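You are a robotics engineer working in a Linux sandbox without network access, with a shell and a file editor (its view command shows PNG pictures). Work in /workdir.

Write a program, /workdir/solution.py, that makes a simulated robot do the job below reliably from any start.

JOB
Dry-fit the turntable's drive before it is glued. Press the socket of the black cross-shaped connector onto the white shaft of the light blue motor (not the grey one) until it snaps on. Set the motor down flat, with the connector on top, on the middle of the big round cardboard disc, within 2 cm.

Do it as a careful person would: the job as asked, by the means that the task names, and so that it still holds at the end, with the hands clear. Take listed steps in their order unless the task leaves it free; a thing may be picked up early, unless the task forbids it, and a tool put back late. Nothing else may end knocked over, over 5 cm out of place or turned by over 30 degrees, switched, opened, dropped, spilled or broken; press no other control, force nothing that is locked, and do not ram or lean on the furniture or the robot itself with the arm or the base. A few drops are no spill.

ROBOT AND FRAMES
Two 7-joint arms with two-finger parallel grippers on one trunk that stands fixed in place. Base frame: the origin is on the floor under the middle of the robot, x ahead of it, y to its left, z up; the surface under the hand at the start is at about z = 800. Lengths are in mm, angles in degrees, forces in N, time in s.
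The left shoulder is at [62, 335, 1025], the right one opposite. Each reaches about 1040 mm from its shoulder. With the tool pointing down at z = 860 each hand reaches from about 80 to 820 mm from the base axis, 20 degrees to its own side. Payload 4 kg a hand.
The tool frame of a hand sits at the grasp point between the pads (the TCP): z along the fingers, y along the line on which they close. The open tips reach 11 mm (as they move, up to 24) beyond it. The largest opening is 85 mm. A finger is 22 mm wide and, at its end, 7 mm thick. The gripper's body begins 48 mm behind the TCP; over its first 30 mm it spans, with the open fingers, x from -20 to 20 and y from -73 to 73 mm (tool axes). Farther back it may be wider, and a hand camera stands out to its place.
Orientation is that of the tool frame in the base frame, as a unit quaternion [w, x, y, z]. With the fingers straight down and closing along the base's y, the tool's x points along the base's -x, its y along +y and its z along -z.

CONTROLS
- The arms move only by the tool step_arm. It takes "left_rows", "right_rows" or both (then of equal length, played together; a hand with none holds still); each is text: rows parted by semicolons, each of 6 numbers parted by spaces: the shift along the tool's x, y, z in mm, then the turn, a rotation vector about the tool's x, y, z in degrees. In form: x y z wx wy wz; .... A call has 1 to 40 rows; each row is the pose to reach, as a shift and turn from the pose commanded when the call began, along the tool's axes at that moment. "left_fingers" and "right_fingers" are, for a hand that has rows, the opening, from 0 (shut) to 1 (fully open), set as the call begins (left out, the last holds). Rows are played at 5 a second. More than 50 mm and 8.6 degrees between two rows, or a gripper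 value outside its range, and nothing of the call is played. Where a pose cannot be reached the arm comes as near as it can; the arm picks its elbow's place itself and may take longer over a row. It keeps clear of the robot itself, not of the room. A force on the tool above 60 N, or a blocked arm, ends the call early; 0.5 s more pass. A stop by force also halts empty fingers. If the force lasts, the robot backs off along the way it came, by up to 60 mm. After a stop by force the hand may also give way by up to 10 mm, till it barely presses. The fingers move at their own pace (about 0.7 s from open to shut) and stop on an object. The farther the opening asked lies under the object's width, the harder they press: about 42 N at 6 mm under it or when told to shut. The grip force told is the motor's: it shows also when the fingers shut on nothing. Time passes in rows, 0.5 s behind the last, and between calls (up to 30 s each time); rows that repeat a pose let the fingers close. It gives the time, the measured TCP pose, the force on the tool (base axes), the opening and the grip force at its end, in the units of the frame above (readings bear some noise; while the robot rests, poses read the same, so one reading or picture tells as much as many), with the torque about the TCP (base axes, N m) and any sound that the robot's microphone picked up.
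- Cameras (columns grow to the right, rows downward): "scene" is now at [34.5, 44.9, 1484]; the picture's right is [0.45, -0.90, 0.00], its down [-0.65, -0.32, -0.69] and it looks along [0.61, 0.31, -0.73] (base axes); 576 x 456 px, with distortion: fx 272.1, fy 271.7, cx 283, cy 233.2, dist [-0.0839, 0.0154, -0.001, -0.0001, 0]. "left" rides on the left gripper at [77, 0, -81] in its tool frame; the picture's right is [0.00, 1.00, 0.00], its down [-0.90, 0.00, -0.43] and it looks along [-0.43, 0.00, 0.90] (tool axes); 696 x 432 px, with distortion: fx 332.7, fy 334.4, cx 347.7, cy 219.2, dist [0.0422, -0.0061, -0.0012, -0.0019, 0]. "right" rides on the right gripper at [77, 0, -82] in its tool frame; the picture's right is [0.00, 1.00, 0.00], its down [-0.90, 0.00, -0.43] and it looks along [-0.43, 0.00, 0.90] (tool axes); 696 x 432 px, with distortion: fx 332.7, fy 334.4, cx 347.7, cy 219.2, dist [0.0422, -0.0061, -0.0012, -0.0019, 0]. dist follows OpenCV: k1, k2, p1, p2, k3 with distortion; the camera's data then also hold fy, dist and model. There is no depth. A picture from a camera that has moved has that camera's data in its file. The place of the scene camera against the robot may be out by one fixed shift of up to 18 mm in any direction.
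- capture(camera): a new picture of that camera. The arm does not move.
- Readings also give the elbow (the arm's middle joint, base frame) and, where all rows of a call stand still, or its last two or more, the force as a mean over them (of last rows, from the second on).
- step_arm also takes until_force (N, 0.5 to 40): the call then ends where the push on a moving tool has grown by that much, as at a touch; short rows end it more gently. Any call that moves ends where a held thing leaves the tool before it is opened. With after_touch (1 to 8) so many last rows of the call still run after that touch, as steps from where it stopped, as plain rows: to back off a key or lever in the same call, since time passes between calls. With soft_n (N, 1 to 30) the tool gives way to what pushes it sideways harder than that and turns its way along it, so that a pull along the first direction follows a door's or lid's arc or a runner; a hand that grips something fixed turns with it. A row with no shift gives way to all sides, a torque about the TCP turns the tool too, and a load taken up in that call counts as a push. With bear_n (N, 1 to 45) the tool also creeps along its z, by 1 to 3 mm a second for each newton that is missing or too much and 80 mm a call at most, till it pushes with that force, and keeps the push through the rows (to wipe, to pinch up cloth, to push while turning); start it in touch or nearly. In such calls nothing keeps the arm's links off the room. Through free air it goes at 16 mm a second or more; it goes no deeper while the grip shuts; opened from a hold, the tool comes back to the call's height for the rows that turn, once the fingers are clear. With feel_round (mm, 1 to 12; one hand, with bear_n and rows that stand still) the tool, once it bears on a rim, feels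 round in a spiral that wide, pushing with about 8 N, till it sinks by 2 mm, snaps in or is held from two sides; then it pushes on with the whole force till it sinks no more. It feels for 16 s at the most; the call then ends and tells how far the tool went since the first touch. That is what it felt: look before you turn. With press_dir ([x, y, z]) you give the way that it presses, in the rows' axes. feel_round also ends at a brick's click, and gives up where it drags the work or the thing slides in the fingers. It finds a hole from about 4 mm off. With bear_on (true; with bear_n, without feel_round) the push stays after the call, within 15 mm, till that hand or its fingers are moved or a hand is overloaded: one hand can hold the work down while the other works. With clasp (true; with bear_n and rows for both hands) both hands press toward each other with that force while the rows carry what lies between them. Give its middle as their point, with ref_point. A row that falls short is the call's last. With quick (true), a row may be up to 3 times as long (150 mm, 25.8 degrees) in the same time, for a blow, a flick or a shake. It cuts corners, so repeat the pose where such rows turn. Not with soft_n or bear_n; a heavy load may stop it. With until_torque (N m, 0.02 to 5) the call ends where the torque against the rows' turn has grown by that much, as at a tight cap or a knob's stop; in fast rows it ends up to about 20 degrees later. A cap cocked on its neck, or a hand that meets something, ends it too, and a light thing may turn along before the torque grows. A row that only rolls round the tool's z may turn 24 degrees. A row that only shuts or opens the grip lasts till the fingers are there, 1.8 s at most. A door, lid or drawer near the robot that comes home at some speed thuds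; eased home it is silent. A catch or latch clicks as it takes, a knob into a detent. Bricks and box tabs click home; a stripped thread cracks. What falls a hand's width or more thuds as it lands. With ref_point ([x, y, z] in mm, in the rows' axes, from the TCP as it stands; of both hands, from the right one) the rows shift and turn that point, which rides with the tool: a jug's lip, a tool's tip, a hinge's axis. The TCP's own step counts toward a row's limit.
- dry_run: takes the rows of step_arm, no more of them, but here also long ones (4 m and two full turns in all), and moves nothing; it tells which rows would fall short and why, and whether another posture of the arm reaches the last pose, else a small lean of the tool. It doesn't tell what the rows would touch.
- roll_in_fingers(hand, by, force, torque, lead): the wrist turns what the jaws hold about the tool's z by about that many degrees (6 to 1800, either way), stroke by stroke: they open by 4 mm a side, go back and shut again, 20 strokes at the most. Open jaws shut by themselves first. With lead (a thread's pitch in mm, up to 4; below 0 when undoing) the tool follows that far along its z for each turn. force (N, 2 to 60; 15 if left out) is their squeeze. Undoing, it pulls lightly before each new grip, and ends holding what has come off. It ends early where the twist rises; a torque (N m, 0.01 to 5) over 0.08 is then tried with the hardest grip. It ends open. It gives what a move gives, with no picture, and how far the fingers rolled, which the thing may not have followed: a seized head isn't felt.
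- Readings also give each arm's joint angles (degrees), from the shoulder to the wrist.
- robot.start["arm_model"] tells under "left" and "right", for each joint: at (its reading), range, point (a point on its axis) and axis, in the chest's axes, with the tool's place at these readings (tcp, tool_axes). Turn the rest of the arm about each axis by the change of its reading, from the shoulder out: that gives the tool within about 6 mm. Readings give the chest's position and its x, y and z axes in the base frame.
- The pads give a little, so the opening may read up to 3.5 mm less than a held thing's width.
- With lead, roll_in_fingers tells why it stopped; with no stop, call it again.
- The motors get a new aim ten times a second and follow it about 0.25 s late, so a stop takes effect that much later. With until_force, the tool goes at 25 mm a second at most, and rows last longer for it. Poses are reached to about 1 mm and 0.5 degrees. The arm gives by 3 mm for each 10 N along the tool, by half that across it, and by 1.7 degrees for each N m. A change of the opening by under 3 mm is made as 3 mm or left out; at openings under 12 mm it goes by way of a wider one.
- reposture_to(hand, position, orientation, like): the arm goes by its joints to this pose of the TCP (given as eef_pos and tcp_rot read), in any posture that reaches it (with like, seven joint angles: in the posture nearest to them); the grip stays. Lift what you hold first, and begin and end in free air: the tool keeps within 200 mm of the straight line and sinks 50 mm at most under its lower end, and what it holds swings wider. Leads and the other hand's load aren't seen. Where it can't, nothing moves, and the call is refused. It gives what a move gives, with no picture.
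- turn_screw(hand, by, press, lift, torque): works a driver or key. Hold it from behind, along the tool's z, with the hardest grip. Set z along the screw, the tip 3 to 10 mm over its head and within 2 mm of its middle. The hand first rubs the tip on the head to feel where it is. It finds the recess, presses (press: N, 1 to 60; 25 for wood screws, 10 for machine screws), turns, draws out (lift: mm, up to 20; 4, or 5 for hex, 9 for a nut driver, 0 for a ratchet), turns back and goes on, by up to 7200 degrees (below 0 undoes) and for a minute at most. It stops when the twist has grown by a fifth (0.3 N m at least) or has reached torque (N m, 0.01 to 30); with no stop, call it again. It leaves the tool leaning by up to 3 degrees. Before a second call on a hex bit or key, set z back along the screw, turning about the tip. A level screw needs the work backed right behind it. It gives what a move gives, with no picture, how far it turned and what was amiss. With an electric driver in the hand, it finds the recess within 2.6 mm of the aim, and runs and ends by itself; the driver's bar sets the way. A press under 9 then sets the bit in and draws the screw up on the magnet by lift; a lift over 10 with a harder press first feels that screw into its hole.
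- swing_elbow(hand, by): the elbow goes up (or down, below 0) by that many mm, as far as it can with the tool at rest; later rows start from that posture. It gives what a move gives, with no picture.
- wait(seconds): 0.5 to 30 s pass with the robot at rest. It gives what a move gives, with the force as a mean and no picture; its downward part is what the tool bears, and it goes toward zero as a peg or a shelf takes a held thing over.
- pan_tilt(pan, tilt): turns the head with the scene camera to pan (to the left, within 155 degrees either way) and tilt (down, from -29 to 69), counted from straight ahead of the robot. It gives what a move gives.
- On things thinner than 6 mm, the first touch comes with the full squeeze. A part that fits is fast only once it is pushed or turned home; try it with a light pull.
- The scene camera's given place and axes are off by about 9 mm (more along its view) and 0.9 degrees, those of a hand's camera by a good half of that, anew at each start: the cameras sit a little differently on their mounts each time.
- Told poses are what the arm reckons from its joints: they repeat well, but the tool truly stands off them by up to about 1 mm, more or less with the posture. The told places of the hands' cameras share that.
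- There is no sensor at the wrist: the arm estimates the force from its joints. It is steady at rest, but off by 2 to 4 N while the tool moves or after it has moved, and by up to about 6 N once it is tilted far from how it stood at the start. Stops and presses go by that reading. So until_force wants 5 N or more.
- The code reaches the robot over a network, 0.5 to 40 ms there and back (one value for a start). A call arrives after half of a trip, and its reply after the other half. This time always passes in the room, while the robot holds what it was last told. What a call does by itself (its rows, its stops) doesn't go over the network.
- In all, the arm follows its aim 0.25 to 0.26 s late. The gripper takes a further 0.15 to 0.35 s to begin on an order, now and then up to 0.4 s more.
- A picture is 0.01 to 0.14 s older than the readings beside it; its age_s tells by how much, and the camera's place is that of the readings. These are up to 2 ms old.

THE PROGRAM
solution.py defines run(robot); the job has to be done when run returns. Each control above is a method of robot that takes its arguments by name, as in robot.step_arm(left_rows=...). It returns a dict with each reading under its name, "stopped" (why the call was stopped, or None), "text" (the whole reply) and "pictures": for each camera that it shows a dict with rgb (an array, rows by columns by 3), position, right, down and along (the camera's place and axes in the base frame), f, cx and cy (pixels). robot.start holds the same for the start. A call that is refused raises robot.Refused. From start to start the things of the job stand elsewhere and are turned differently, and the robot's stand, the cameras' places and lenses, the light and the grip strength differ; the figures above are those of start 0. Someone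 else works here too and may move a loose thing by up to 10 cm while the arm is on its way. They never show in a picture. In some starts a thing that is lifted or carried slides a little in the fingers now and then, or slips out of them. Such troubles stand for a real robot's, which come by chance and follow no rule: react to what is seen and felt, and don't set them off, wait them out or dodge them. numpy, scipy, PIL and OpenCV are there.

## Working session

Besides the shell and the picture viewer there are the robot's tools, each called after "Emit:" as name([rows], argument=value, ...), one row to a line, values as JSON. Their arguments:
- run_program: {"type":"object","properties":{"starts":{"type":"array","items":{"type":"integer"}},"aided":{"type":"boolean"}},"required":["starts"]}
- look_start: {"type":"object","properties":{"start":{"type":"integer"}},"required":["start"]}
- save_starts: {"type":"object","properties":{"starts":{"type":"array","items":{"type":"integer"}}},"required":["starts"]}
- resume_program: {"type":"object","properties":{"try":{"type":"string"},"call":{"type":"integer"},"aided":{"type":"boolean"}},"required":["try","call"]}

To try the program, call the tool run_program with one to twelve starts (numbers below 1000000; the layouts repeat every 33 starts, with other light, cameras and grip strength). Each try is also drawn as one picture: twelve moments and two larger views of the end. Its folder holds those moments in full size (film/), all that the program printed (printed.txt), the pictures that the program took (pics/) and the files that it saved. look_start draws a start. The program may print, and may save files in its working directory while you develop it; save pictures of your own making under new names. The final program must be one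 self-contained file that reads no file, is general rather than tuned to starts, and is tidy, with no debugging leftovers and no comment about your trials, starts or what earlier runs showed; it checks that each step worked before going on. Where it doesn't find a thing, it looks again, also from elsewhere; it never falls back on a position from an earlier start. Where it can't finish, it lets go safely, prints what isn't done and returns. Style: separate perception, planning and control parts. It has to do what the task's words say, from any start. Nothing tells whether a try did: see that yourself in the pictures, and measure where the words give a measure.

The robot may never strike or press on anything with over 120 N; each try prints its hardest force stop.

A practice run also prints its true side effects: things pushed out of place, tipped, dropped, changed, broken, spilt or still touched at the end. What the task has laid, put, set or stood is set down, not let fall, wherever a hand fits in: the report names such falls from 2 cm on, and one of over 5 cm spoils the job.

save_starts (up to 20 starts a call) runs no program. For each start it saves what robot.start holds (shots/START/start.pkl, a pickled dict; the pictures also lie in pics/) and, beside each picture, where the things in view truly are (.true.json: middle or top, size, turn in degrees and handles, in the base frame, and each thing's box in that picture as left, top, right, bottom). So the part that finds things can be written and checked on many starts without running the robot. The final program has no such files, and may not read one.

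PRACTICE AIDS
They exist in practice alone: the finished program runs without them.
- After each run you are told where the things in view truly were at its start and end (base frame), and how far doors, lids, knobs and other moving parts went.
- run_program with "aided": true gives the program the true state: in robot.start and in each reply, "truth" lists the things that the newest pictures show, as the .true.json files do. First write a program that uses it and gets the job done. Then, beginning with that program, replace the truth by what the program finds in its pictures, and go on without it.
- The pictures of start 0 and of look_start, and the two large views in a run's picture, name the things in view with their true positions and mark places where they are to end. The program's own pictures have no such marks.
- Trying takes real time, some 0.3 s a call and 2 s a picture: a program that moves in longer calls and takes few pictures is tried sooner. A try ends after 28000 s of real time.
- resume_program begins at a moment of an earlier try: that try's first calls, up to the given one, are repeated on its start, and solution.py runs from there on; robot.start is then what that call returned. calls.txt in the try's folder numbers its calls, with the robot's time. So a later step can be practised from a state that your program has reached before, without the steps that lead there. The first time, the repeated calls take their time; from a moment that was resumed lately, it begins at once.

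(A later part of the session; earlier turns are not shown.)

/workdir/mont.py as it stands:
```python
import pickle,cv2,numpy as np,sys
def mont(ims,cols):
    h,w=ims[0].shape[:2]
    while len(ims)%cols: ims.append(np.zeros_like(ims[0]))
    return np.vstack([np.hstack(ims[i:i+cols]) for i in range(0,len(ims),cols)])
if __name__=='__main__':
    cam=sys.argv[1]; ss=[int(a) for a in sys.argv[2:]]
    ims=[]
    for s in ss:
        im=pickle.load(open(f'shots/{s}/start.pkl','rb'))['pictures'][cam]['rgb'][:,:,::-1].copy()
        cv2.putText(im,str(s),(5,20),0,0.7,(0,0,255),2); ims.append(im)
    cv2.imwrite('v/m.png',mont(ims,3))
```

View /workdir/v/m.png

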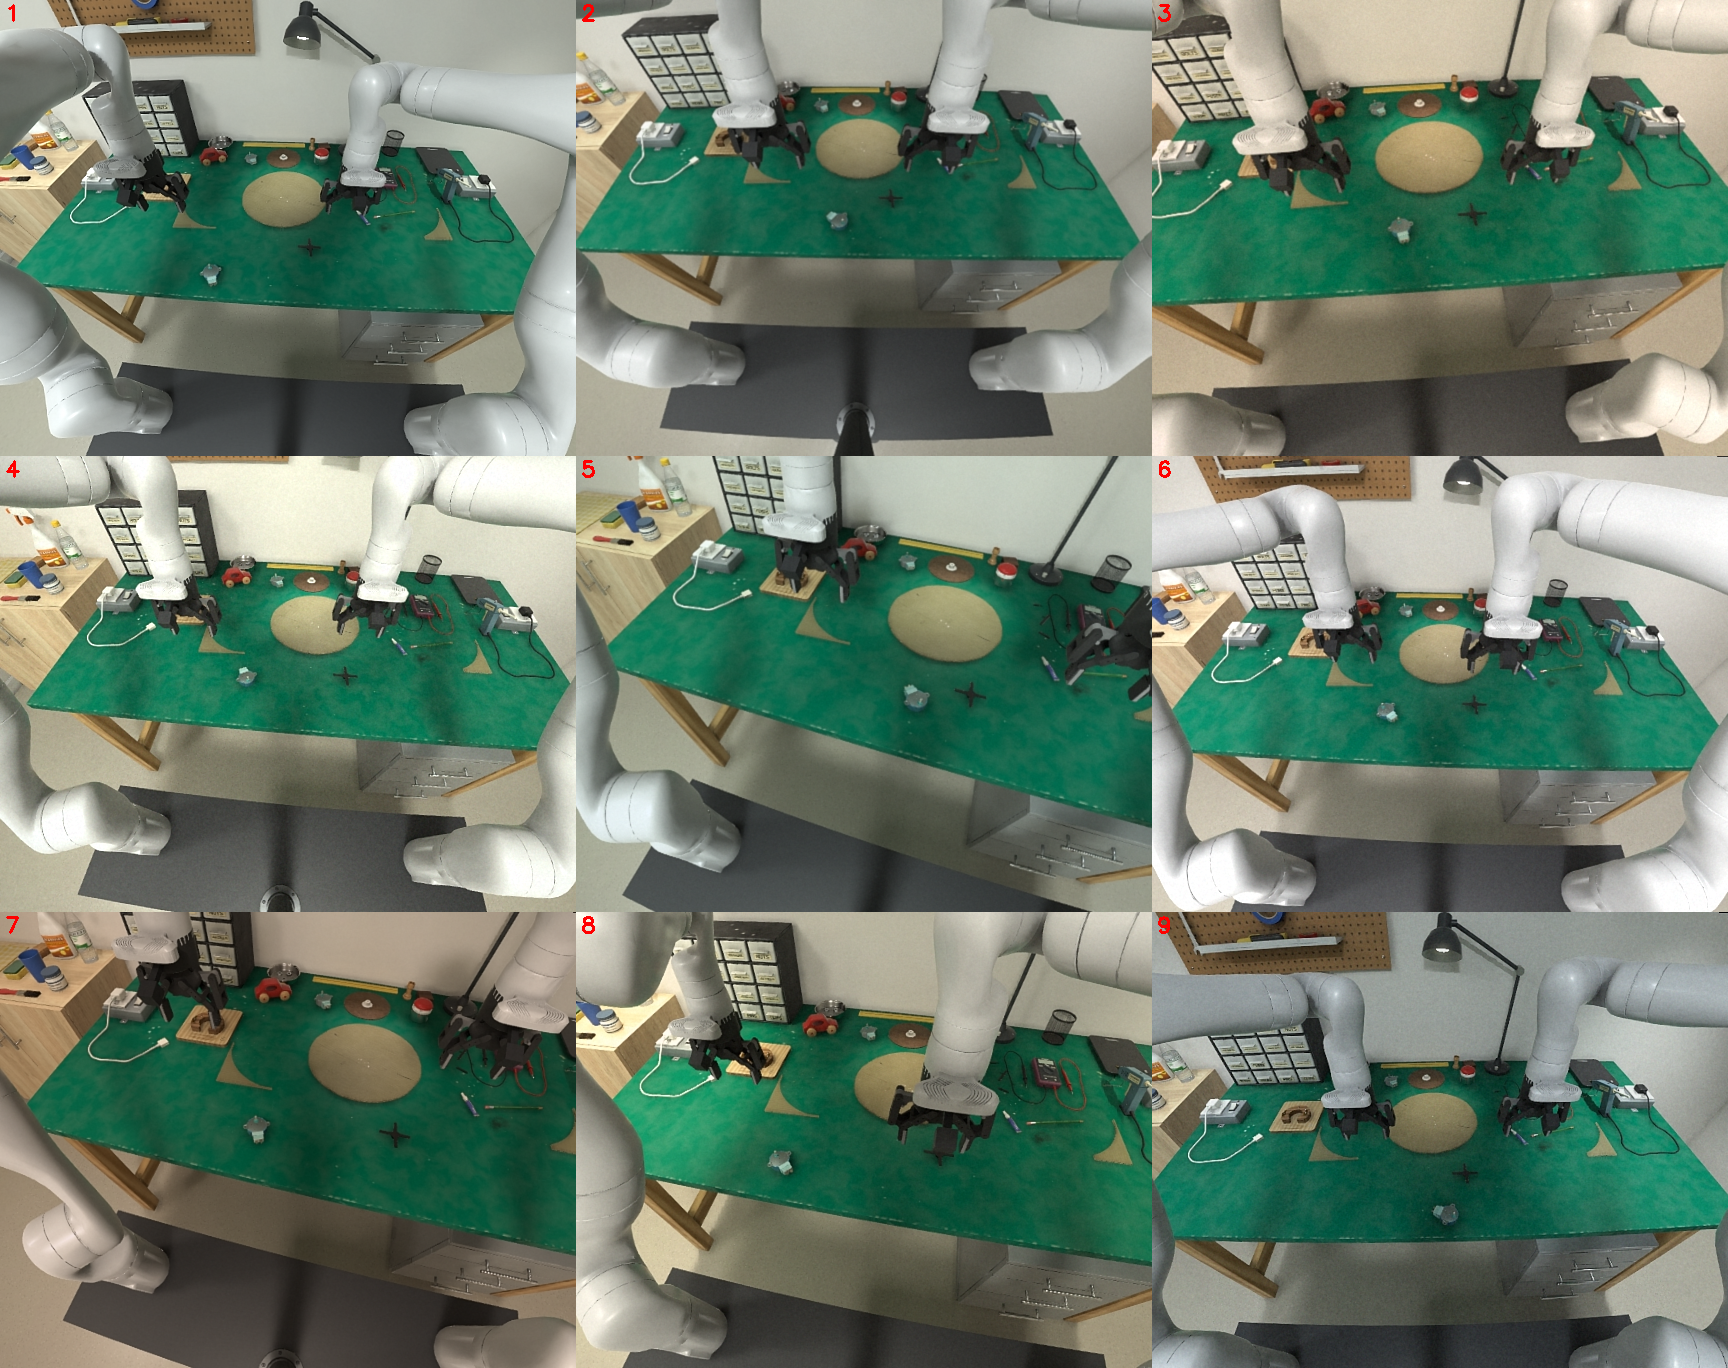

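```bash
cd /workdir; cat > lib.py <<'E'
import numpy as np, cv2, pickle
from scipy.spatial.transform import Rotation as Rot
np.set_printoptions(precision=2,suppress=True,linewidth=150)
DOWN=np.array([[-1.,0,0],[0,1,0],[0,0,-1]])
def Rz(a): return Rot.from_euler('z',a,degrees=True).as_matrix()
def Ry(a): return Rot.from_euler('y',a,degrees=True).as_matrix()
def Rx(a): return Rot.from_euler('x',a,degrees=True).as_matrix()
def q2R(q): return Rot.from_quat([q[1],q[2],q[3],q[0]]).as_matrix()
class Arm:
    def __init__(s,robot,side):
        s.r=robot; s.side=side; s.last=robot.start; s.sync(); s.n=0
    def sync(s):
        s.p=s.pos; s.R=s.rot
    @property
    def pos(s): return np.array(s.last[s.side+'_eef_pos'],float)
    @property
    def rot(s): return q2R(s.last[s.side+'_tcp_rot'])
    def move(s,p=None,R=None,fingers=None,step=40,turn=8,hold=0,**kw):
        p=s.p if p is None else np.array(p,float); R=s.R if R is None else R
        d=s.R.T@(p-s.p); w=Rot.from_matrix(s.R.T@R).as_rotvec(degrees=True)
        n=int(max(1,np.ceil(np.linalg.norm(d)/step),np.ceil(np.linalg.norm(w)/turn)))
        rows=[np.r_[d,w]*min(i+1,n)/n for i in range(n+hold)]
        a={s.side+'_rows':'; '.join(' '.join('%.3f'%v for v in r) for r in rows)}
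        if fingers is not None: a[s.side+'_fingers']=fingers
        s.last=s.r.step_arm(**a,**kw); s.p=p; s.R=R
        if s.last['stopped'] or kw: s.sync()
        L=s.last
        print('t',L['time_s'],'to',p,'at',s.pos,'F',L[s.side+'_force'],'T',L[s.side+'_ft_torque'],'op',L[s.side+'_opening'],L[s.side+'_grip_force'],'stop',L['stopped'],{k:v for k,v in L.items() if k not in s.r.start and k not in('truth',)})
        return s.last
    def snap(s,name,cam=None):
        cam=cam or s.side
        r=s.r.capture(camera=cam); pic=r['pictures'][cam]
        pickle.dump({'pic':pic,'pos':r.get(s.side+'_eef_pos'),'rot':r.get(s.side+'_tcp_rot'),'truth':r.get('truth'),'opening':r.get(s.side+'_opening')},open(name+'.pkl','wb'))
        return r
def truth(r,name):
    T=r['truth']
    if isinstance(T,dict): T=T.get('things',T)
    for t in T:
        if t['name']==name: return t
E
cat > p1.py <<'E'
def run(robot):
    print(robot.start['truth'])
    R=Arm(robot,'right'); L=Arm(robot,'left')
    c=np.array(truth(robot.start,'black cross connector')['centre'])
    m=np.array(truth(robot.start,'blue motor shaft')['centre'])
    r=L.move([400,450,1050])
    print(r['text'],r['pictures'].keys())
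    for k,t in (('c',c),('m',m)):
        R.move([t[0],t[1],950],DOWN); r=R.snap(k+'0')
        print(r['text'],r.keys())
        R.move([t[0],t[1],t[2]+35],DOWN); R.snap(k+'1')
        # camera straight above
        Rr=Ry(25.5)@DOWN
        R.move(t+[0,0,135]-Rr@np.array([77,0,-82]),Rr); R.snap(k+'2')
        for j,yaw in enumerate((0,45,90)):
            Rr=Rz(yaw)@Ry(-30)@DOWN
            R.move(t+Rz(yaw)@np.array([-50,0,0])+[0,0,70],Rr)
            R.move(t+Rz(yaw)@np.array([-50,0,0])+[0,0,850-t[2]],Rr); R.snap(k+'%d'%(3+j))
            R.move(R.p+[0,0,40])
        R.move([t[0],t[1],950],DOWN)
E
cat lib.py p1.py > solution.py
```

```text
(no output)
```

Emit:
run_program(starts=[6], aided=true)

```text
start 6: the program ran to its end; ended at 40 s after 39 calls; force stops 0; side effects: none; picture: runs/003_start6/film.png
truly, at the start (base frame, mm): blue motor shaft middle [519.0, 183.0, 830.0], turned to 0.0 degrees (shut 0.0, open 360.0); blue turntable motor middle [504.0, 167.0, 812.0], turned -134.0 degrees; cardboard disc middle top [800.0, 0.0, 804.0], turned -90.0 degrees; black cross connector middle [546.0, -98.0, 807.0], turned -90.0 degrees; big cardboard offcut middle [695.0, 319.0, 802.0], turned -88.0 degrees; super glue tube middle [699.0, -298.0, 805.0], turned 118.0 degrees; cardboard disc middle [799.0, 0.0, 804.0], turned -90.0 degrees
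truly, at the end (base frame, mm): blue motor shaft middle [519.0, 183.0, 830.0], turned to 0.0 degrees (shut 0.0, open 360.0); blue turntable motor middle [504.0, 167.0, 812.0], turned -134.0 degrees; cardboard disc middle top [800.0, 0.0, 804.0], turned -90.0 degrees; black cross connector middle [546.0, -98.0, 807.0], turned -90.0 degrees; big cardboard offcut middle [695.0, 319.0, 802.0], turned -88.0 degrees; cardboard disc middle [799.0, 0.0, 804.0], turned -90.0 degrees; motor lead connector middle [715.0, 616.0, 805.0], turned -32.0 degrees
truly, parts that move: blue motor shaft turns from 0 (shut) to 360 (open) degrees: 0 at the start, 0 to 0 on the way, 0 at the end; right turn button turns from 0 (shut) to 90 (open) degrees: -0 at the start, -0 to -0 on the way, -0 at the end
egrees)', "right joints allow a turn about the tool's z of": [290.0, -50.0]}
taken dict_keys(['stopped', 'text', 'taken', 'truth', 'pictures'])
t 23.9 to [519. 183. 865.] at [600.3 109.  869.8] F [-0.3, -0.8, 2.2] T [0.24, -0.09, 0.05] op 85.2 0.1 stop None {"right joints allow a turn about the tool's z of": [280.0, -70.0]}
t 25.2 to [553.2  183.   857.84] at [608.2 105.1 867.6] F [-1.2, -1.3, -1.3] T [0.34, -0.14, -0.01] op 85.2 0.1 stop None {'right hand out of reach, approached as far as the arm can': 'row 2 (row 2: joint 4 at its end (1 is at the shoulder); short by 8.0 mm and 5.0 degrees)', "right joints allow a turn about the tool's z of": [290.0, -50.0]}
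t 28.0 to [469. 183. 900.] at [520.8 137.6 881.1] F [2.2, 2.0, 0.6] T [-0.06, 0.21, -0.1] op 85.2 0.2 stop None {"right joints allow a turn about the tool's z of": [230.0, -120.0]}
t 28.9 to [469. 183. 850.] at [536.2 132.5 833.5] F [1.0, 1.4, 3.0] T [-0.12, 0.17, -0.13] op 85.2 0.0 stop None {"right joints allow a turn about the tool's z of": [230.0, -120.0]}
t 29.6 to [469. 183. 890.] at [524.  136.  871.4] F [1.7, 1.3, 0.4] T [-0.18, 0.16, -0.06] op 85.2 0.0 stop None {"right joints allow a turn about the tool's z of": [230.0, -120.0]}
t 31.4 to [483.64 147.64 900.  ] at [521.4  99.8 885.9] F [1.1, -0.5, 1.4] T [-0.08, 0.12, 0.26] op 85.2 0.0 stop None {"right joints allow a turn about the tool's z of": [280.0, -90.0]}
t 32.4 to [483.64 147.64 850.  ] at [536.8  94.6 837.6] F [2.1, 0.2, 1.8] T [-0.15, 0.23, 0.14] op 85.2 0.0 stop None {"right joints allow a turn about the tool's z of": [290.0, -100.0]}
t 33.2 to [483.64 147.64 890.  ] at [525.3  98.  875.6] F [0.7, -0.3, 2.8] T [-0.04, 0.18, 0.22] op 85.2 0.0 stop None {"right joints allow a turn about the tool's z of": [280.0, -90.0]}
t 35.1 to [519. 133. 900.] at [549.1  73.8 896.7] F [0.6, -0.5, 1.0] T [0.02, -0.06, 0.2] op 85.2 0.1 stop None {"right joints allow a turn about the tool's z of": [360.0, -20.0]}
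t 36.0 to [519. 133. 850.] at [563.3  69.6 848.4] F [-0.8, -1.4, 2.6] T [-0.03, -0.15, 0.12] op 85.2 0.1 stop None {"right joints allow a turn about the tool's z of": [360.0, -30.0]}
t 36.8 to [519. 133. 890.] at [551.8  72.5 886.8] F [0.6, -1.8, -0.3] T [0.14, 0.08, 0.11] op 85.2 0.1 stop None {"right joints allow a turn about the tool's z of": [360.0, -20.0]}
t 39.7 to [519. 183. 950.] at [549.9 126.1 944.6] F [-0.7, -0.4, 0.0] T [0.1, -0.2, 0.11] op 85.2 0.1 stop None {"right joints allow a turn about the tool's z of": [280.0, -90.0]}
```

```bash
cd /workdir; ls runs runs/003_start6; cut -c1-420 runs/003_start6/printed.txt | head -60; cat runs/003_start6/calls.txt | cut -c1-150 | head
```

```text
runs:
003_start6

runs/003_start6:
c0.pkl
c1.pkl
c2.pkl
c3.pkl
c4.pkl
c5.pkl
calls.txt
film
film.png
m0.pkl
m1.pkl
m2.pkl
m3.pkl
m4.pkl
m5.pkl
pics
printed.txt
solution.py
[{'name': 'blue motor shaft', 'centre': [519.0, 183.0, 830.0], 'moves': 'turns', 'axis': [0.0, 0.0, 1.0], 'pivot': [519.0, 183.0, 820.0], 'now': 0.0, 'shut_open': [0.0, 360.0]}, {'name': 'blue turntable motor', 'centre': [504.0, 167.0, 812.0], 'size': [65.0, 66.0, 25.0], 'yaw': -134.0, 'tilt': 0, 'foot_top_z': [800.0, 825.0]}, {'name': 'cardboard disc middle', 'top': [800.0, 0.0, 804.0], 'size': [100.0, 100.0], 'yaw'
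t 2.7 to [ 400.  450. 1050.] at [ 400.   449.9 1049.6] F [2.1, -1.2, 0.8] T [0.42, 0.34, -0.07] op 85.2 0.1 stop None {"left joints allow a turn about the tool's z of": [40.0, -360.0]}
time_s: 2.7
left_eef_pos: [400.0, 449.9, 1049.6]
left_tcp_rot: [0.001, 0.0, 1.0, 0.0]
left_force: [2.1, -1.2, 0.8]
left_ft_torque: [0.42, 0.34, -0.07]
left_opening: 85.2
left_grip_force: 0.1
left_joint angles: [-75.7, 35.3, -93.1, 95.9, 35.4, 87.0, 159.7]
left_elbow: [107.0, 564.0, 1371.9]
right_eef_pos: [447.8, -102.7, 1074.5]
right_tcp_rot: [0.0, 0.0, 1.0, 0.0]
right_force: [0.2, -0.7, -1.6]
right_ft_torque: [0.12, 0.1, -0.06]
right_opening: 85.2
right_grip_force: 0.1
right_joint angles: [14.5, 20.9, -23.6, 77.3, 8.3, 83.5, 142.3]
right_elbow: [205.1, -299.0, 1419.0]
left joints allow a turn about the tool's z of: [40.0, -360.0]
chest position: [0.1, 0.0, 1024.8]
chest axes: [[1.0, 0.0, 0.0], [0.0, 1.0, 0.0], [0.0, 0.0, 1.0]]
head pan, tilt: [1.9, 50.4] dict_keys([])
t 4.2 to [546. -98. 950.] at [545.9 -98.2 949.3] F [0.7, -1.3, -1.0] T [0.31, 0.0, 0.12] op 85.2 0.1 stop None {"right joints allow a turn about the tool's z of": [360.0, -60.0]}
taken dict_keys(['stopped', 'text', 'taken', 'truth', 'pictures'])
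t 5.3 to [546. -98. 842.] at [546.2 -97.6 842.1] F [-0.3, -1.3, 0.8] T [0.35, -0.34, -0.1] op 85.2 0.0 stop None {"right joints allow a turn about the tool's z of": [360.0, -60.0]}
t 6.7 to [580.2  -98.   834.84] at [579.8 -97.9 835.1] F [-2.2, -1.3, -0.6] T [0.38, -0.14, 0.03] op 85.2 0.0 stop None {"right joints allow a turn about the tool's z of": [350.0, -30.0]}
t 9.0 to [496. -98. 877.] at [495.9 -98.4 878. ] F [1.8, 0.4, 1.0] T [0.03, 0.19, -0.02] op 85.2 0.0 stop None {"right joints allow a turn about the tool's z of": [360.0, -100.0]}
t 9.8 to [496. -98. 850.] at [495.7 -98.1 849.5] F [0.3, 0.7, 2.1] T [0.04, 0.13, 0.13] op 85.2 0.0 stop None {"right joints allow a turn about the tool's z of": [360.0, -100.0]}
t 10.5 to [496. -98. 890.] at [495.7 -98.6 889.9] F [1.3, 0.9, -0.2] T [-0.24, -0.05, 0.02] op 85.2 0.0 stop None {"right joints allow a turn about the tool's z of": [360.0, -90.0]}
t 12.3 to [ 510.64 -133.36  877.  ] at [ 510.5 -133.   877.7] F [1.9, -0.6, 0.3] T [0.06, 0.25, 0.37] op 85.2 0.0 stop None {"right joints allow a turn about the tool's z of": [360.0, -40.0]}
t 13.1 to [ 510.64 -133.36  850.  ] at [ 510.6 -133.4  850.5] F [1.6, -0.6, 1.1] T [0.02, 0.08, 0.19] op 85.2 0.0 stop None {"right joints allow a turn about the tool's z of": [360.0, -40.0]}
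t 13.9 to [ 510.64 -133.36  890.  ] at [ 510.1 -133.2  889.9] F [0.2, -0.9, 0.8] T [0.02, 0.02, 0.04] op 85.2 0.1 stop None {"right joints allow a turn about the tool's z of": [360.0, -40.0]}
t 16.0 to [ 546. -148.  877.] at [ 530.7 -141.6  883. ] F [0.5, -1.7, 0.5] T [-0.07, 0.05, 0.03] op 85.2 0.1 stop None {'right hand out of reach, approached as far as the arm can': 'row 4 (row 4: joint 7 at its end (1 is at the shoulder); short by 5.0 mm and 5.0 degrees)', "right joints allow a turn about the tool's z of": [360.0, 0.0]}
t 16.7 to [ 546. -148.  850.] at [ 530.  -141.4  855.3] F [-1.3, -2.0, 0.3] T [0.17, -0.07, -0.03] op 85.2 0.0 stop None {"right joints allow a turn about the tool's z of": [360.0, 0.0]}
t 17.5 to [ 546. -148.  890.] at [ 530.6 -141.7  896.1] F [0.2, -3.3, 2.3] T [0.3, 0.13, 0.09] op 85.2 0.1 stop None {"right joints allow a turn about the tool's z of": [360.0, 0.0]}
t 20.4 to [546. -98. 950.] at [547.2 -94.8 955.9] F [0.9, -1.7, 1.6] T [0.17, 0.1, -0.01] op 85.2 0.0 stop None {"right joints allow a turn about the tool's z of": [350.0, -80.0]}
t 22.6 to [519. 183. 950.] at [599.8 109.5 954.9] F [-1.4, -1.1, 0.0] T [0.21, -0.36, -0.05] op 85.2 0.0 stop None {'right hand out of reach, approached as far as the arm can': 'row 7 (row 7: joint 4 at its end (1 is at the shoulder); short by 36.0 mm and 0.0 degrees)', "right joints allow a turn about the tool's z of": [290.0, -50.0]}
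taken dict_keys(['stopped', 'text', 'taken', 'truth', 'pictures'])
t 23.9 to [519. 183. 865.] at [600.3 109.  869.8] F [-0.3, -0.8, 2.2] T [0.24, -0.09, 0.05] op 85.2 0.1 stop None {"right joints allow a turn about the tool's z of": [280.0, -70.0]}
t 25.2 to [553.2  183.   857.84] at [608.2 105.1 867.6] F [-1.2, -1.3, -1.3] T [0.34, -0.14, -0.01] op 85.2 0.1 stop None {'right hand out of reach, approached as far as the arm can': 'row 2 (row 2: joint 4 at its end (1 is at the shoulder); short by 8.0 mm and 5.0 degrees)', "right joints allow a turn about the tool's z of": [290.0, -50.0]}
t 28.0 to [469. 183. 900.] at [520.8 137.6 881.1] F [2.2, 2.0, 0.6] T [-0.06, 0.21, -0.1] op 85.2 0.2 stop None {"right joints allow a turn about the tool's z of": [230.0, -120.0]}
t 28.9 to [469. 183. 850.] at [536.2 132.5 833.5] F [1.0, 1.4, 3.0] T [-0.12, 0.17, -0.13] op 85.2 0.0 stop None {"right joints allow a turn about the tool's z of": [230.0, -120.0]}
t 29.6 to [469. 183. 890.] at [524.  136.  871.4] F [1.7, 1.3, 0.4] T [-0.18, 0.16, -0.06] op 85.2 0.0 stop None {"right joints allow a turn about the tool's z of": [230.0, -120.0]}
t 31.4 to [483.64 147.64 900.  ] at [521.4  99.8 885.9] F [1.1, -0.5, 1.4] T [-0.08, 0.12, 0.26] op 85.2 0.0 stop None {"right joints allow a turn about the tool's z of": [280.0, -90.0]}
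t 32.4 to [483.64 147.64 850.  ] at [536.8  94.6 837.6] F [2.1, 0.2, 1.8] T [-0.15, 0.23, 0.14] op 85.2 0.0 stop None {"right joints allow a turn about the tool's z of": [290.0, -100.0]}
t 33.2 to [483.64 147.64 890.  ] at [525.3  98.  875.6] F [0.7, -0.3, 2.8] T [-0.04, 0.18, 0.22] op 85.2 0.0 stop None {"right joints allow a turn about the tool's z of": [280.0, -90.0]}
t 35.1 to [519. 133. 900.] at [549.1  73.8 896.7] F [0.6, -0.5, 1.0] T [0.02, -0.06, 0.2] op 85.2 0.1 stop None {"right joints allow a turn about the tool's z of": [360.0, -20.0]}
t 36.0 to [519. 133. 850.] at [563.3  69.6 848.4] F [-0.8, -1.4, 2.6] T [-0.03, -0.15, 0.12] op 85.2 0.1 stop None {"right joints allow a turn about the tool's z of": [360.0, -30.0]}
t 36.8 to [519. 133. 890.] at [551.8  72.5 886.8] F [0.6, -1.8, -0.3] T [0.14, 0.08, 0.11] op 85.2 0.1 stop None {"right joints allow a turn about the tool's z of": [360.0, -20.0]}
t 39.7 to [519. 183. 950.] at [549.9 126.1 944.6] F [-0.7, -0.4, 0.0] T [0.1, -0.2, 0.11] op 85.2 0.1 stop None {"right joints allow a turn about the tool's z of": [280.0, -90.0]}
1 2.7 s step_arm
2 4.2 s step_arm
3 4.2 s capture
4 5.3 s step_arm
5 5.3 s capture
6 6.7 s step_arm
7 6.7 s capture
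8 9.0 s step_arm
9 9.8 s step_arm
10 9.8 s capture
```

View /workdir/runs/003_start6/film.png

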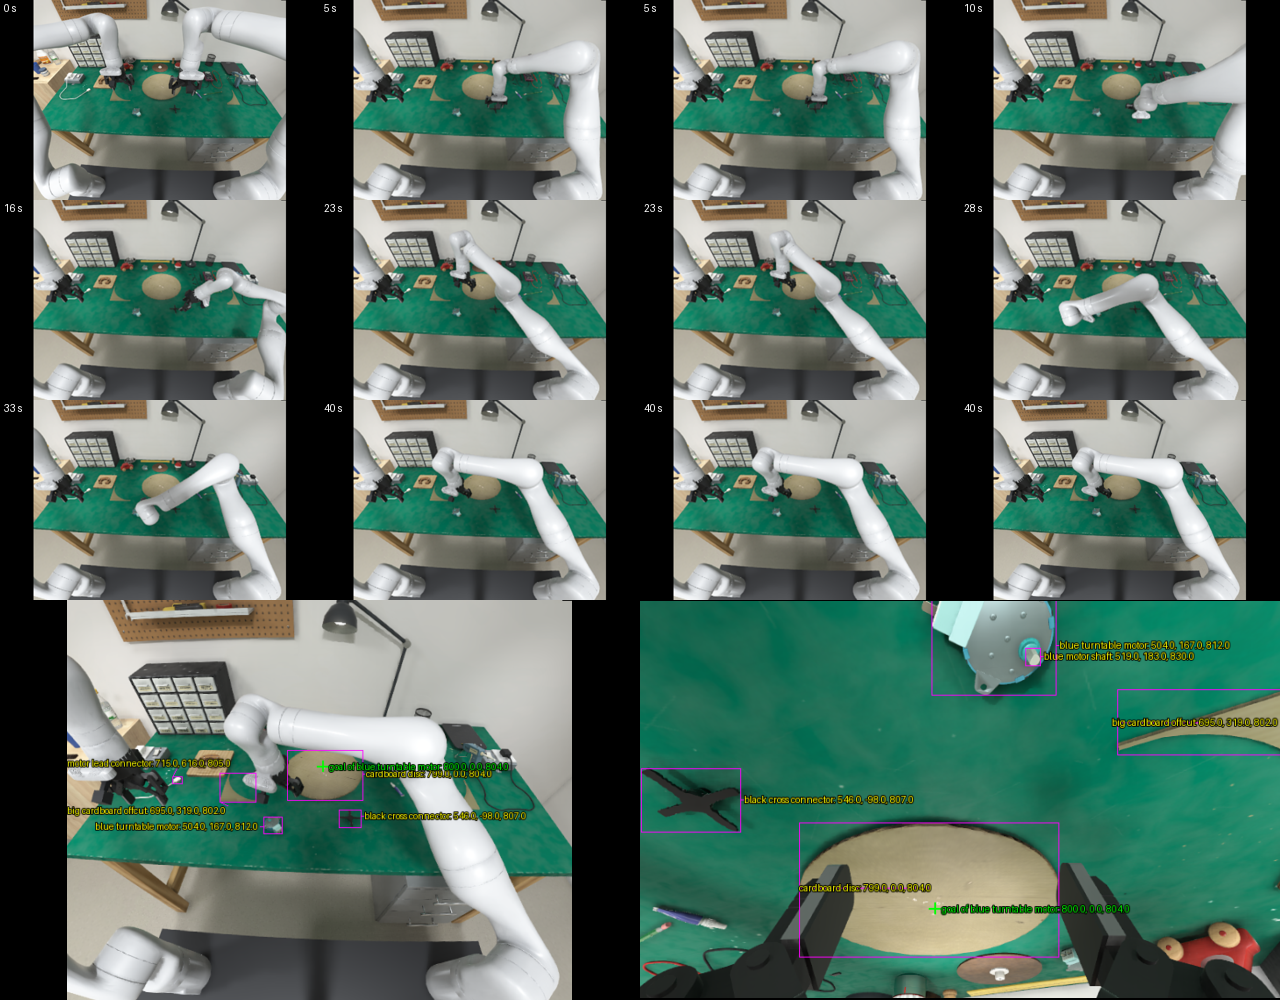

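```bash
cd /workdir; cat > mp.py <<'E'
import pickle,cv2,sys,numpy as np
from mont import mont
d=sys.argv[1]; cols=int(sys.argv[2]); ims=[]
for n in sys.argv[3:]:
    im=pickle.load(open(f'{d}/{n}.pkl','rb'))['pic']['rgb'][:,:,::-1].copy()
    im=(255*(im/255.)**0.6).astype(np.uint8)
    cv2.putText(im,n,(5,20),0,0.7,(0,0,255),2); ims.append(im)
cv2.imwrite('v/m.png',mont(ims,cols))
E
python3 mp.py runs/003_start6 2 c0 c1 c2 c3 c4 c5
```

```text
(no output)
```

View /workdir/v/m.png

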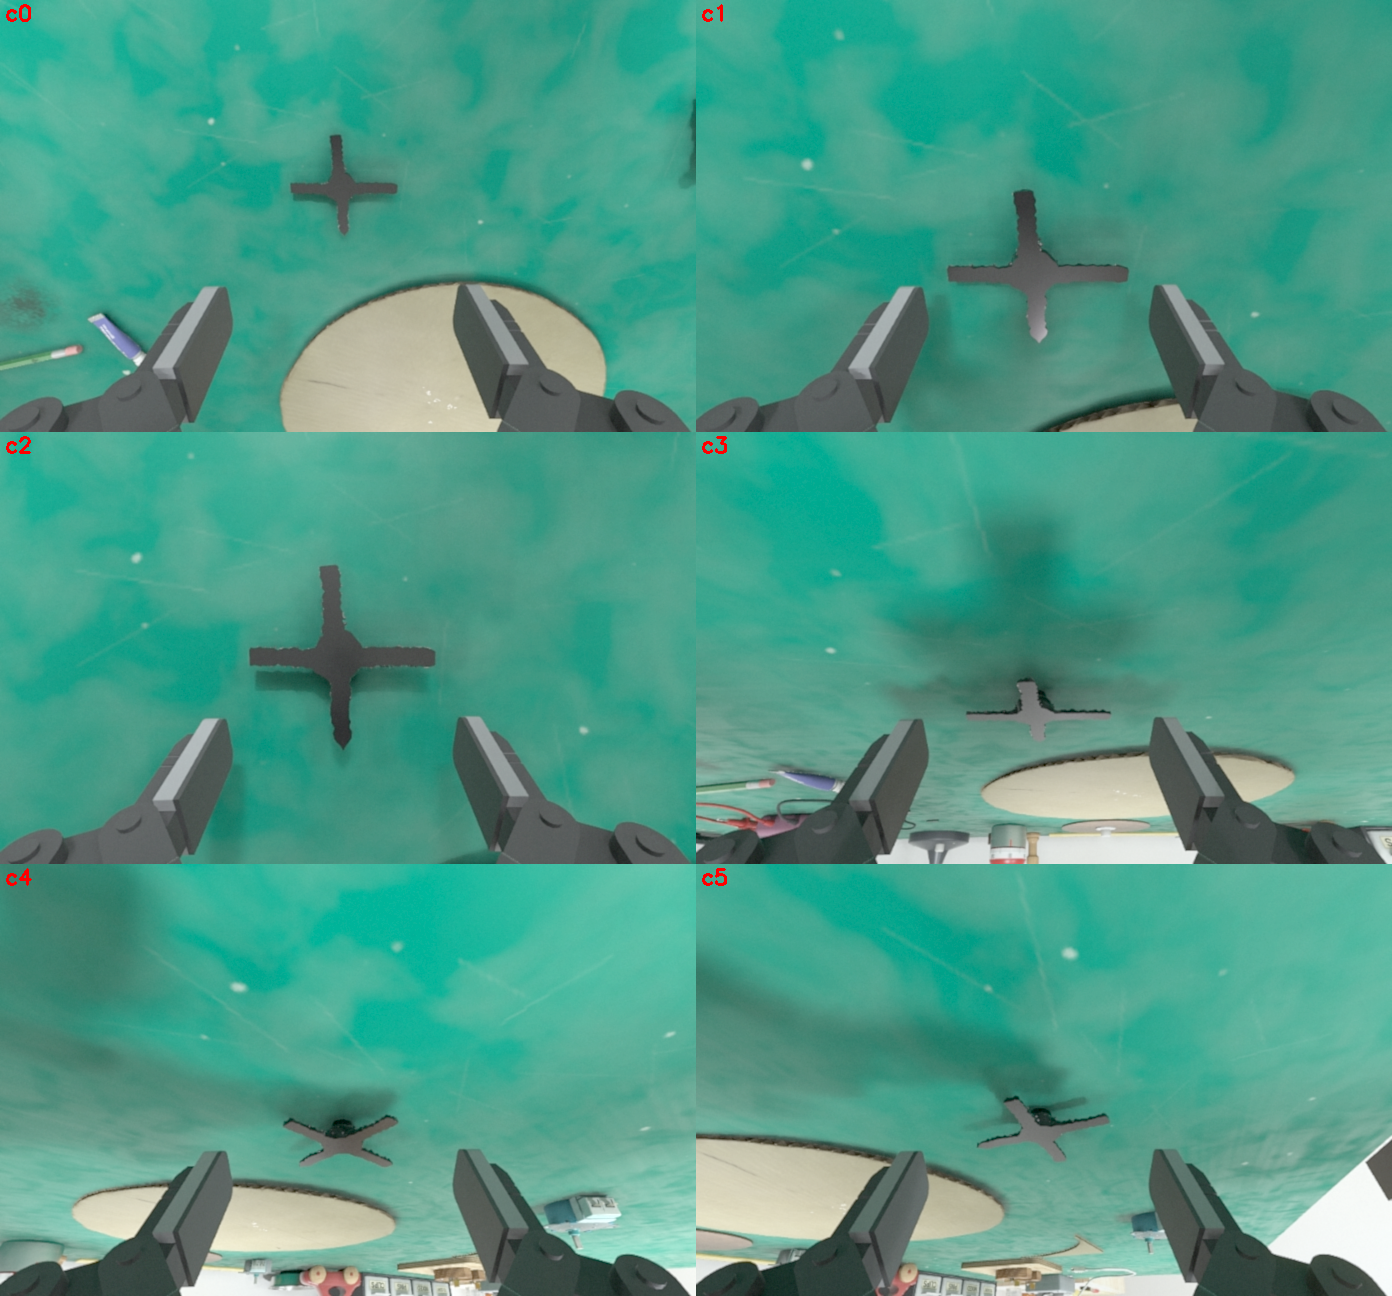

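```bash
cd /workdir; sed -i "s/if s.last\['stopped'\] or kw: s.sync()/if s.last['stopped'] or kw or any('out of reach' in k for k in s.last): s.sync()/; s/ and k not in('truth',)/ and k!='truth' and 'allow' not in k/" lib.py
cat > p2.py <<'E'
def run(robot):
    R=Arm(robot,'right'); L=Arm(robot,'left')
    c=np.array(truth(robot.start,'black cross connector')['centre'])
    t=np.array(truth(robot.start,'blue motor shaft')['centre'])
    R.move([450,-300,1000])
    k='m'
    L.move([t[0],t[1],950],DOWN); r=L.snap(k+'0')
    L.move([t[0],t[1],t[2]+25],DOWN); L.snap(k+'1')
    Rr=Ry(25.5)@DOWN
    L.move(t+[0,0,115]-Rr@np.array([77,0,-82]),Rr); L.snap(k+'2')
    L.move(L.p+[0,0,60])
    for j,yaw in enumerate((0,-45,-90)):
        Rr=Rz(yaw)@Ry(-35)@DOWN
        L.move(t+Rz(yaw)@np.array([-10,0,0])+[0,0,70],Rr)
        L.move(t+Rz(yaw)@np.array([-10,0,0])+[0,0,855-t[2]],Rr); L.snap(k+'%d'%(3+j))
        L.move(L.p+[0,0,40])
    L.move([450,300,1000],DOWN)
    print(robot.dry_run(left_rows='-400 -300 150 0 0 0'))
    print(robot.dry_run(left_rows='-40 -30 15 0 0 0'))
    Rr=Rz(45)@DOWN
    R.move([c[0],c[1],880],Rr,fingers=0.6)
    R.move([c[0],c[1],826],Rr,until_force=8); R.snap('g0')
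    R.move([c[0],c[1],826],Rr,fingers=0,hold=4); R.snap('g1')
    R.move([c[0],c[1],900],Rr); R.snap('g2')
    # show to the left camera
    Rr=Rx(90)@DOWN
    print(Rr)
    R.move([480,-60,1050],Rr)
    Rl=Rx(-90)@DOWN
    L.move([480,120,1050],Rl); L.snap('u0')
    L.move([500,10,1050],Rl); L.snap('u1')
    L.move([557,-25,1050],Rl); L.snap('u2')
    L.move([557,-55,1050],Rl); L.snap('u3')
    L.move([557,120,1050],Rl)
    R.move([500,-60,1050],Rx(20)@DOWN)
    L.move([520,20,1040],Rl); L.snap('u4')
    R.move([500,-60,1040],DOWN); L.snap('u5')
E
cat lib.py p2.py > solution.py
```

```text
(no output)
```

Emit:
run_program(starts=[6], aided=true)

```text
start 6: the program ran to its end; ended at 45 s after 45 calls; force stops 0; side effects: connector is still touched; picture: runs/004_start6/film.png
truly, at the start (base frame, mm): blue motor shaft middle [519.0, 183.0, 830.0], turned to 0.0 degrees (shut 0.0, open 360.0); blue turntable motor middle [504.0, 167.0, 812.0], turned -134.0 degrees; cardboard disc middle top [800.0, 0.0, 804.0], turned -90.0 degrees; black cross connector middle [546.0, -98.0, 807.0], turned -90.0 degrees; big cardboard offcut middle [695.0, 319.0, 802.0], turned -88.0 degrees; super glue tube middle [699.0, -298.0, 805.0], turned 118.0 degrees; cardboard disc middle [799.0, 0.0, 804.0], turned -90.0 degrees
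truly, at the end (base frame, mm): blue motor shaft middle [519.0, 183.0, 830.0], turned to 0.0 degrees (shut 0.0, open 360.0); blue turntable motor middle [504.0, 167.0, 812.0], turned -134.0 degrees; cardboard disc middle top [800.0, 0.0, 804.0], turned -90.0 degrees; black cross connector middle [502.0, -60.0, 1021.0], turned -136.0 degrees; cardboard disc middle [799.0, 0.0, 804.0], turned -90.0 degrees; super glue tube middle [699.0, -298.0, 805.0], turned 118.0 degrees; super glue tube cap middle [726.0, -284.0, 806.0], turned 118.0 degrees; big cardboard offcut middle [695.0, 319.0, 802.0], turned -88.0 degrees
truly, parts that move: blue motor shaft turns from 0 (shut) to 360 (open) degrees: 0 at the start, 0 to 0 on the way, 0 at the end; right turn button turns from 0 (shut) to 90 (open) degrees: -0 at the start, -0 to -0 on the way, -0 at the end
'tilt': 0, 'foot_top_z': [800.0, 813.0]}, {'name': 'super glue tube', 'centre': [699.0, -298.0, 805.0], 'size': [17.0, 11.0, 76.0], 'yaw': 118.0, 'tilt': 89, 'foot_top_z': [798.0, 813.0]}, {'name': 'super glue tube cap', 'centre': [726.0, -284.0, 806.0], 'size': [10.0, 9.0, 24.0], 'yaw': 118.0, 'tilt': 89, 'foot_top_z': [801.0, 811.0]}, {'name': 'pencil', 'centre': [725.0, -425.0, 804.0], 'size': [172.0, 8.0, 8.0], 'yaw': -76.0, 'tilt': 0, 'foot_top_z': [800.0, 808.0]}, {'name': 'small cardboard offcut', 'centre': [691.0, -559.0, 802.0], 'size': [160.0, 100.0, 4.0], 'yaw': 1.0, 'tilt': 0, 'foot_top_z': [800.0, 804.0]}, {'name': 'middle black plastic scrap', 'centre': [835.0, -288.0, 801.0], 'size': [36.0, 8.0, 3.0], 'yaw': -115.0, 'tilt': 0, 'foot_top_z': [800.0, 803.0]}], 'pictures': {}}
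t 23.5 to [546. -98. 880.] at [546.2 -99.  880.6] F [-0.4, -1.0, -0.3] T [0.31, -0.2, 0.13] op 51.3 0.0 stop None {}
t 26.9 to [546. -98. 826.] at [545.9 -97.9 826.3] F [-0.6, -0.1, 2.2] T [0.07, -0.11, -0.01] op 51.3 0.0 stop None {}
t 28.4 to [546. -98. 826.] at [546.2 -98.1 826.2] F [-1.3, 0.0, 0.9] T [0.07, -0.14, 0.05] op 29.7 37.2 stop None {'left_mean force': [0.54, -1.37, 1.1], 'right_mean force': [-1.15, -0.18, 0.91]}
t 29.4 to [546. -98. 900.] at [545.5 -98.6 900.3] F [-1.5, -0.5, -1.1] T [0.03, -0.29, -0.01] op 29.7 37.7 stop None {}
[[-1.  0.  0.]
 [ 0.  0.  1.]
 [ 0.  1. -0.]]
t 32.5 to [ 480.  -60. 1050.] at [ 479.1  -61.5 1049.9] F [0.1, -4.7, 1.6] T [-0.13, -0.15, 0.12] op 29.7 38.0 stop None {}
t 35.5 to [ 480.  120. 1050.] at [ 479.9  120.5 1050.2] F [2.7, -3.9, -0.1] T [0.21, -0.26, -0.26] op 85.2 0.1 stop None {}
t 36.6 to [ 500.   10. 1050.] at [ 499.7    9.6 1050.5] F [1.3, -2.7, 0.7] T [0.16, -0.21, -0.04] op 85.2 0.0 stop None {}
t 37.6 to [ 557.  -25. 1050.] at [ 556.8  -25.3 1049.3] F [2.0, -2.1, 1.5] T [0.37, -0.3, -0.17] op 85.2 0.1 stop None {}
t 38.3 to [ 557.  -55. 1050.] at [ 557.2  -54.8 1049.5] F [3.5, -2.4, 0.0] T [0.08, -0.22, -0.53] op 85.2 0.1 stop None {}
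t 39.9 to [ 557.  120. 1050.] at [ 557.  121. 1050.] F [1.2, -3.8, 1.4] T [0.19, -0.44, -0.19] op 85.2 0.0 stop None {}
t 42.2 to [ 500.  -60. 1050.] at [ 500.4  -61.9 1049.5] F [0.9, -1.6, -0.9] T [0.3, 0.06, 0.12] op 29.7 38.2 stop None {}
t 44.0 to [ 520.   20. 1040.] at [ 521.    20.4 1040.3] F [2.3, -1.8, -0.2] T [-0.11, -0.2, -0.15] op 85.2 0.0 stop None {}
t 45.2 to [ 500.  -60. 1040.] at [ 499.7  -61.  1039.9] F [0.6, -1.1, -0.6] T [0.33, 0.1, 0.1] op 29.7 37.8 stop None {}
```

```bash
cd /workdir; cut -c1-700 runs/004_start6/printed.txt | sed -n 14,17p; python3 mp.py runs/004_start6 3 m0 m1 m2 m3 m4 m5 g0 g1 g2; cp v/m.png v/m1.png;  python3 mp.py runs/004_start6 3 u0 u1 u2 u3 u4 u5
```

```text
t 17.9 to [519. 193. 895.] at [519.3 192.7 895.2] F [1.4, -1.5, 0.9] T [0.39, -0.02, -0.11] op 85.2 0.0 stop None {}
t 20.8 to [ 450.  300. 1000.] at [ 450.3  300.2 1000. ] F [0.5, -1.7, 3.3] T [0.18, 0.17, -0.01] op 85.2 0.1 stop None {}
{'stopped': None, 'text': 'left hand would fall short: row 1 (row 1: joint 4 at its end (1 is at the shoulder); short by 154.0 mm and 0.0 degrees; no clear posture reaches the last pose from here)', 'left hand would fall short': 'row 1 (row 1: joint 4 at its end (1 is at the shoulder); short by 154.0 mm and 0.0 degrees; no clear posture reaches the last pose from here)', 'truth': [{'name': 'blue motor shaft', 'centre': [519.0, 183.0, 830.0], 'moves': 'turns', 'axis': [0.0, 0.0, 1.0], 'pivot': [519.0, 183.0, 820.0], 'now': 0.0, 'shut_open': [0.0, 360.0]}, {'name': 'blue turntable motor', 'centre': [504.0, 167.0, 812.0], 'size': [65.0, 66.0, 25.0], 'yaw': -134.0, 'tilt': 0, 'foot_top_z': [800.
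{'stopped': None, 'text': 'every row is in reach', 'every row is in reach': '', 'truth': [{'name': 'blue motor shaft', 'centre': [519.0, 183.0, 830.0], 'moves': 'turns', 'axis': [0.0, 0.0, 1.0], 'pivot': [519.0, 183.0, 820.0], 'now': 0.0, 'shut_open': [0.0, 360.0]}, {'name': 'blue turntable motor', 'centre': [504.0, 167.0, 812.0], 'size': [65.0, 66.0, 25.0], 'yaw': -134.0, 'tilt': 0, 'foot_top_z': [800.0, 825.0]}, {'name': 'cardboard disc middle', 'top': [800.0, 0.0, 804.0], 'size': [100.0, 100.0], 'yaw': -90.0}, {'name': 'big cardboard offcut', 'centre': [695.0, 319.0, 802.0], 'size': [160.0, 160.0, 4.0], 'yaw': -88.0, 'tilt': 0, 'foot_top_z': [800.0, 804.0]}, {'name': 'black cross connecto
```

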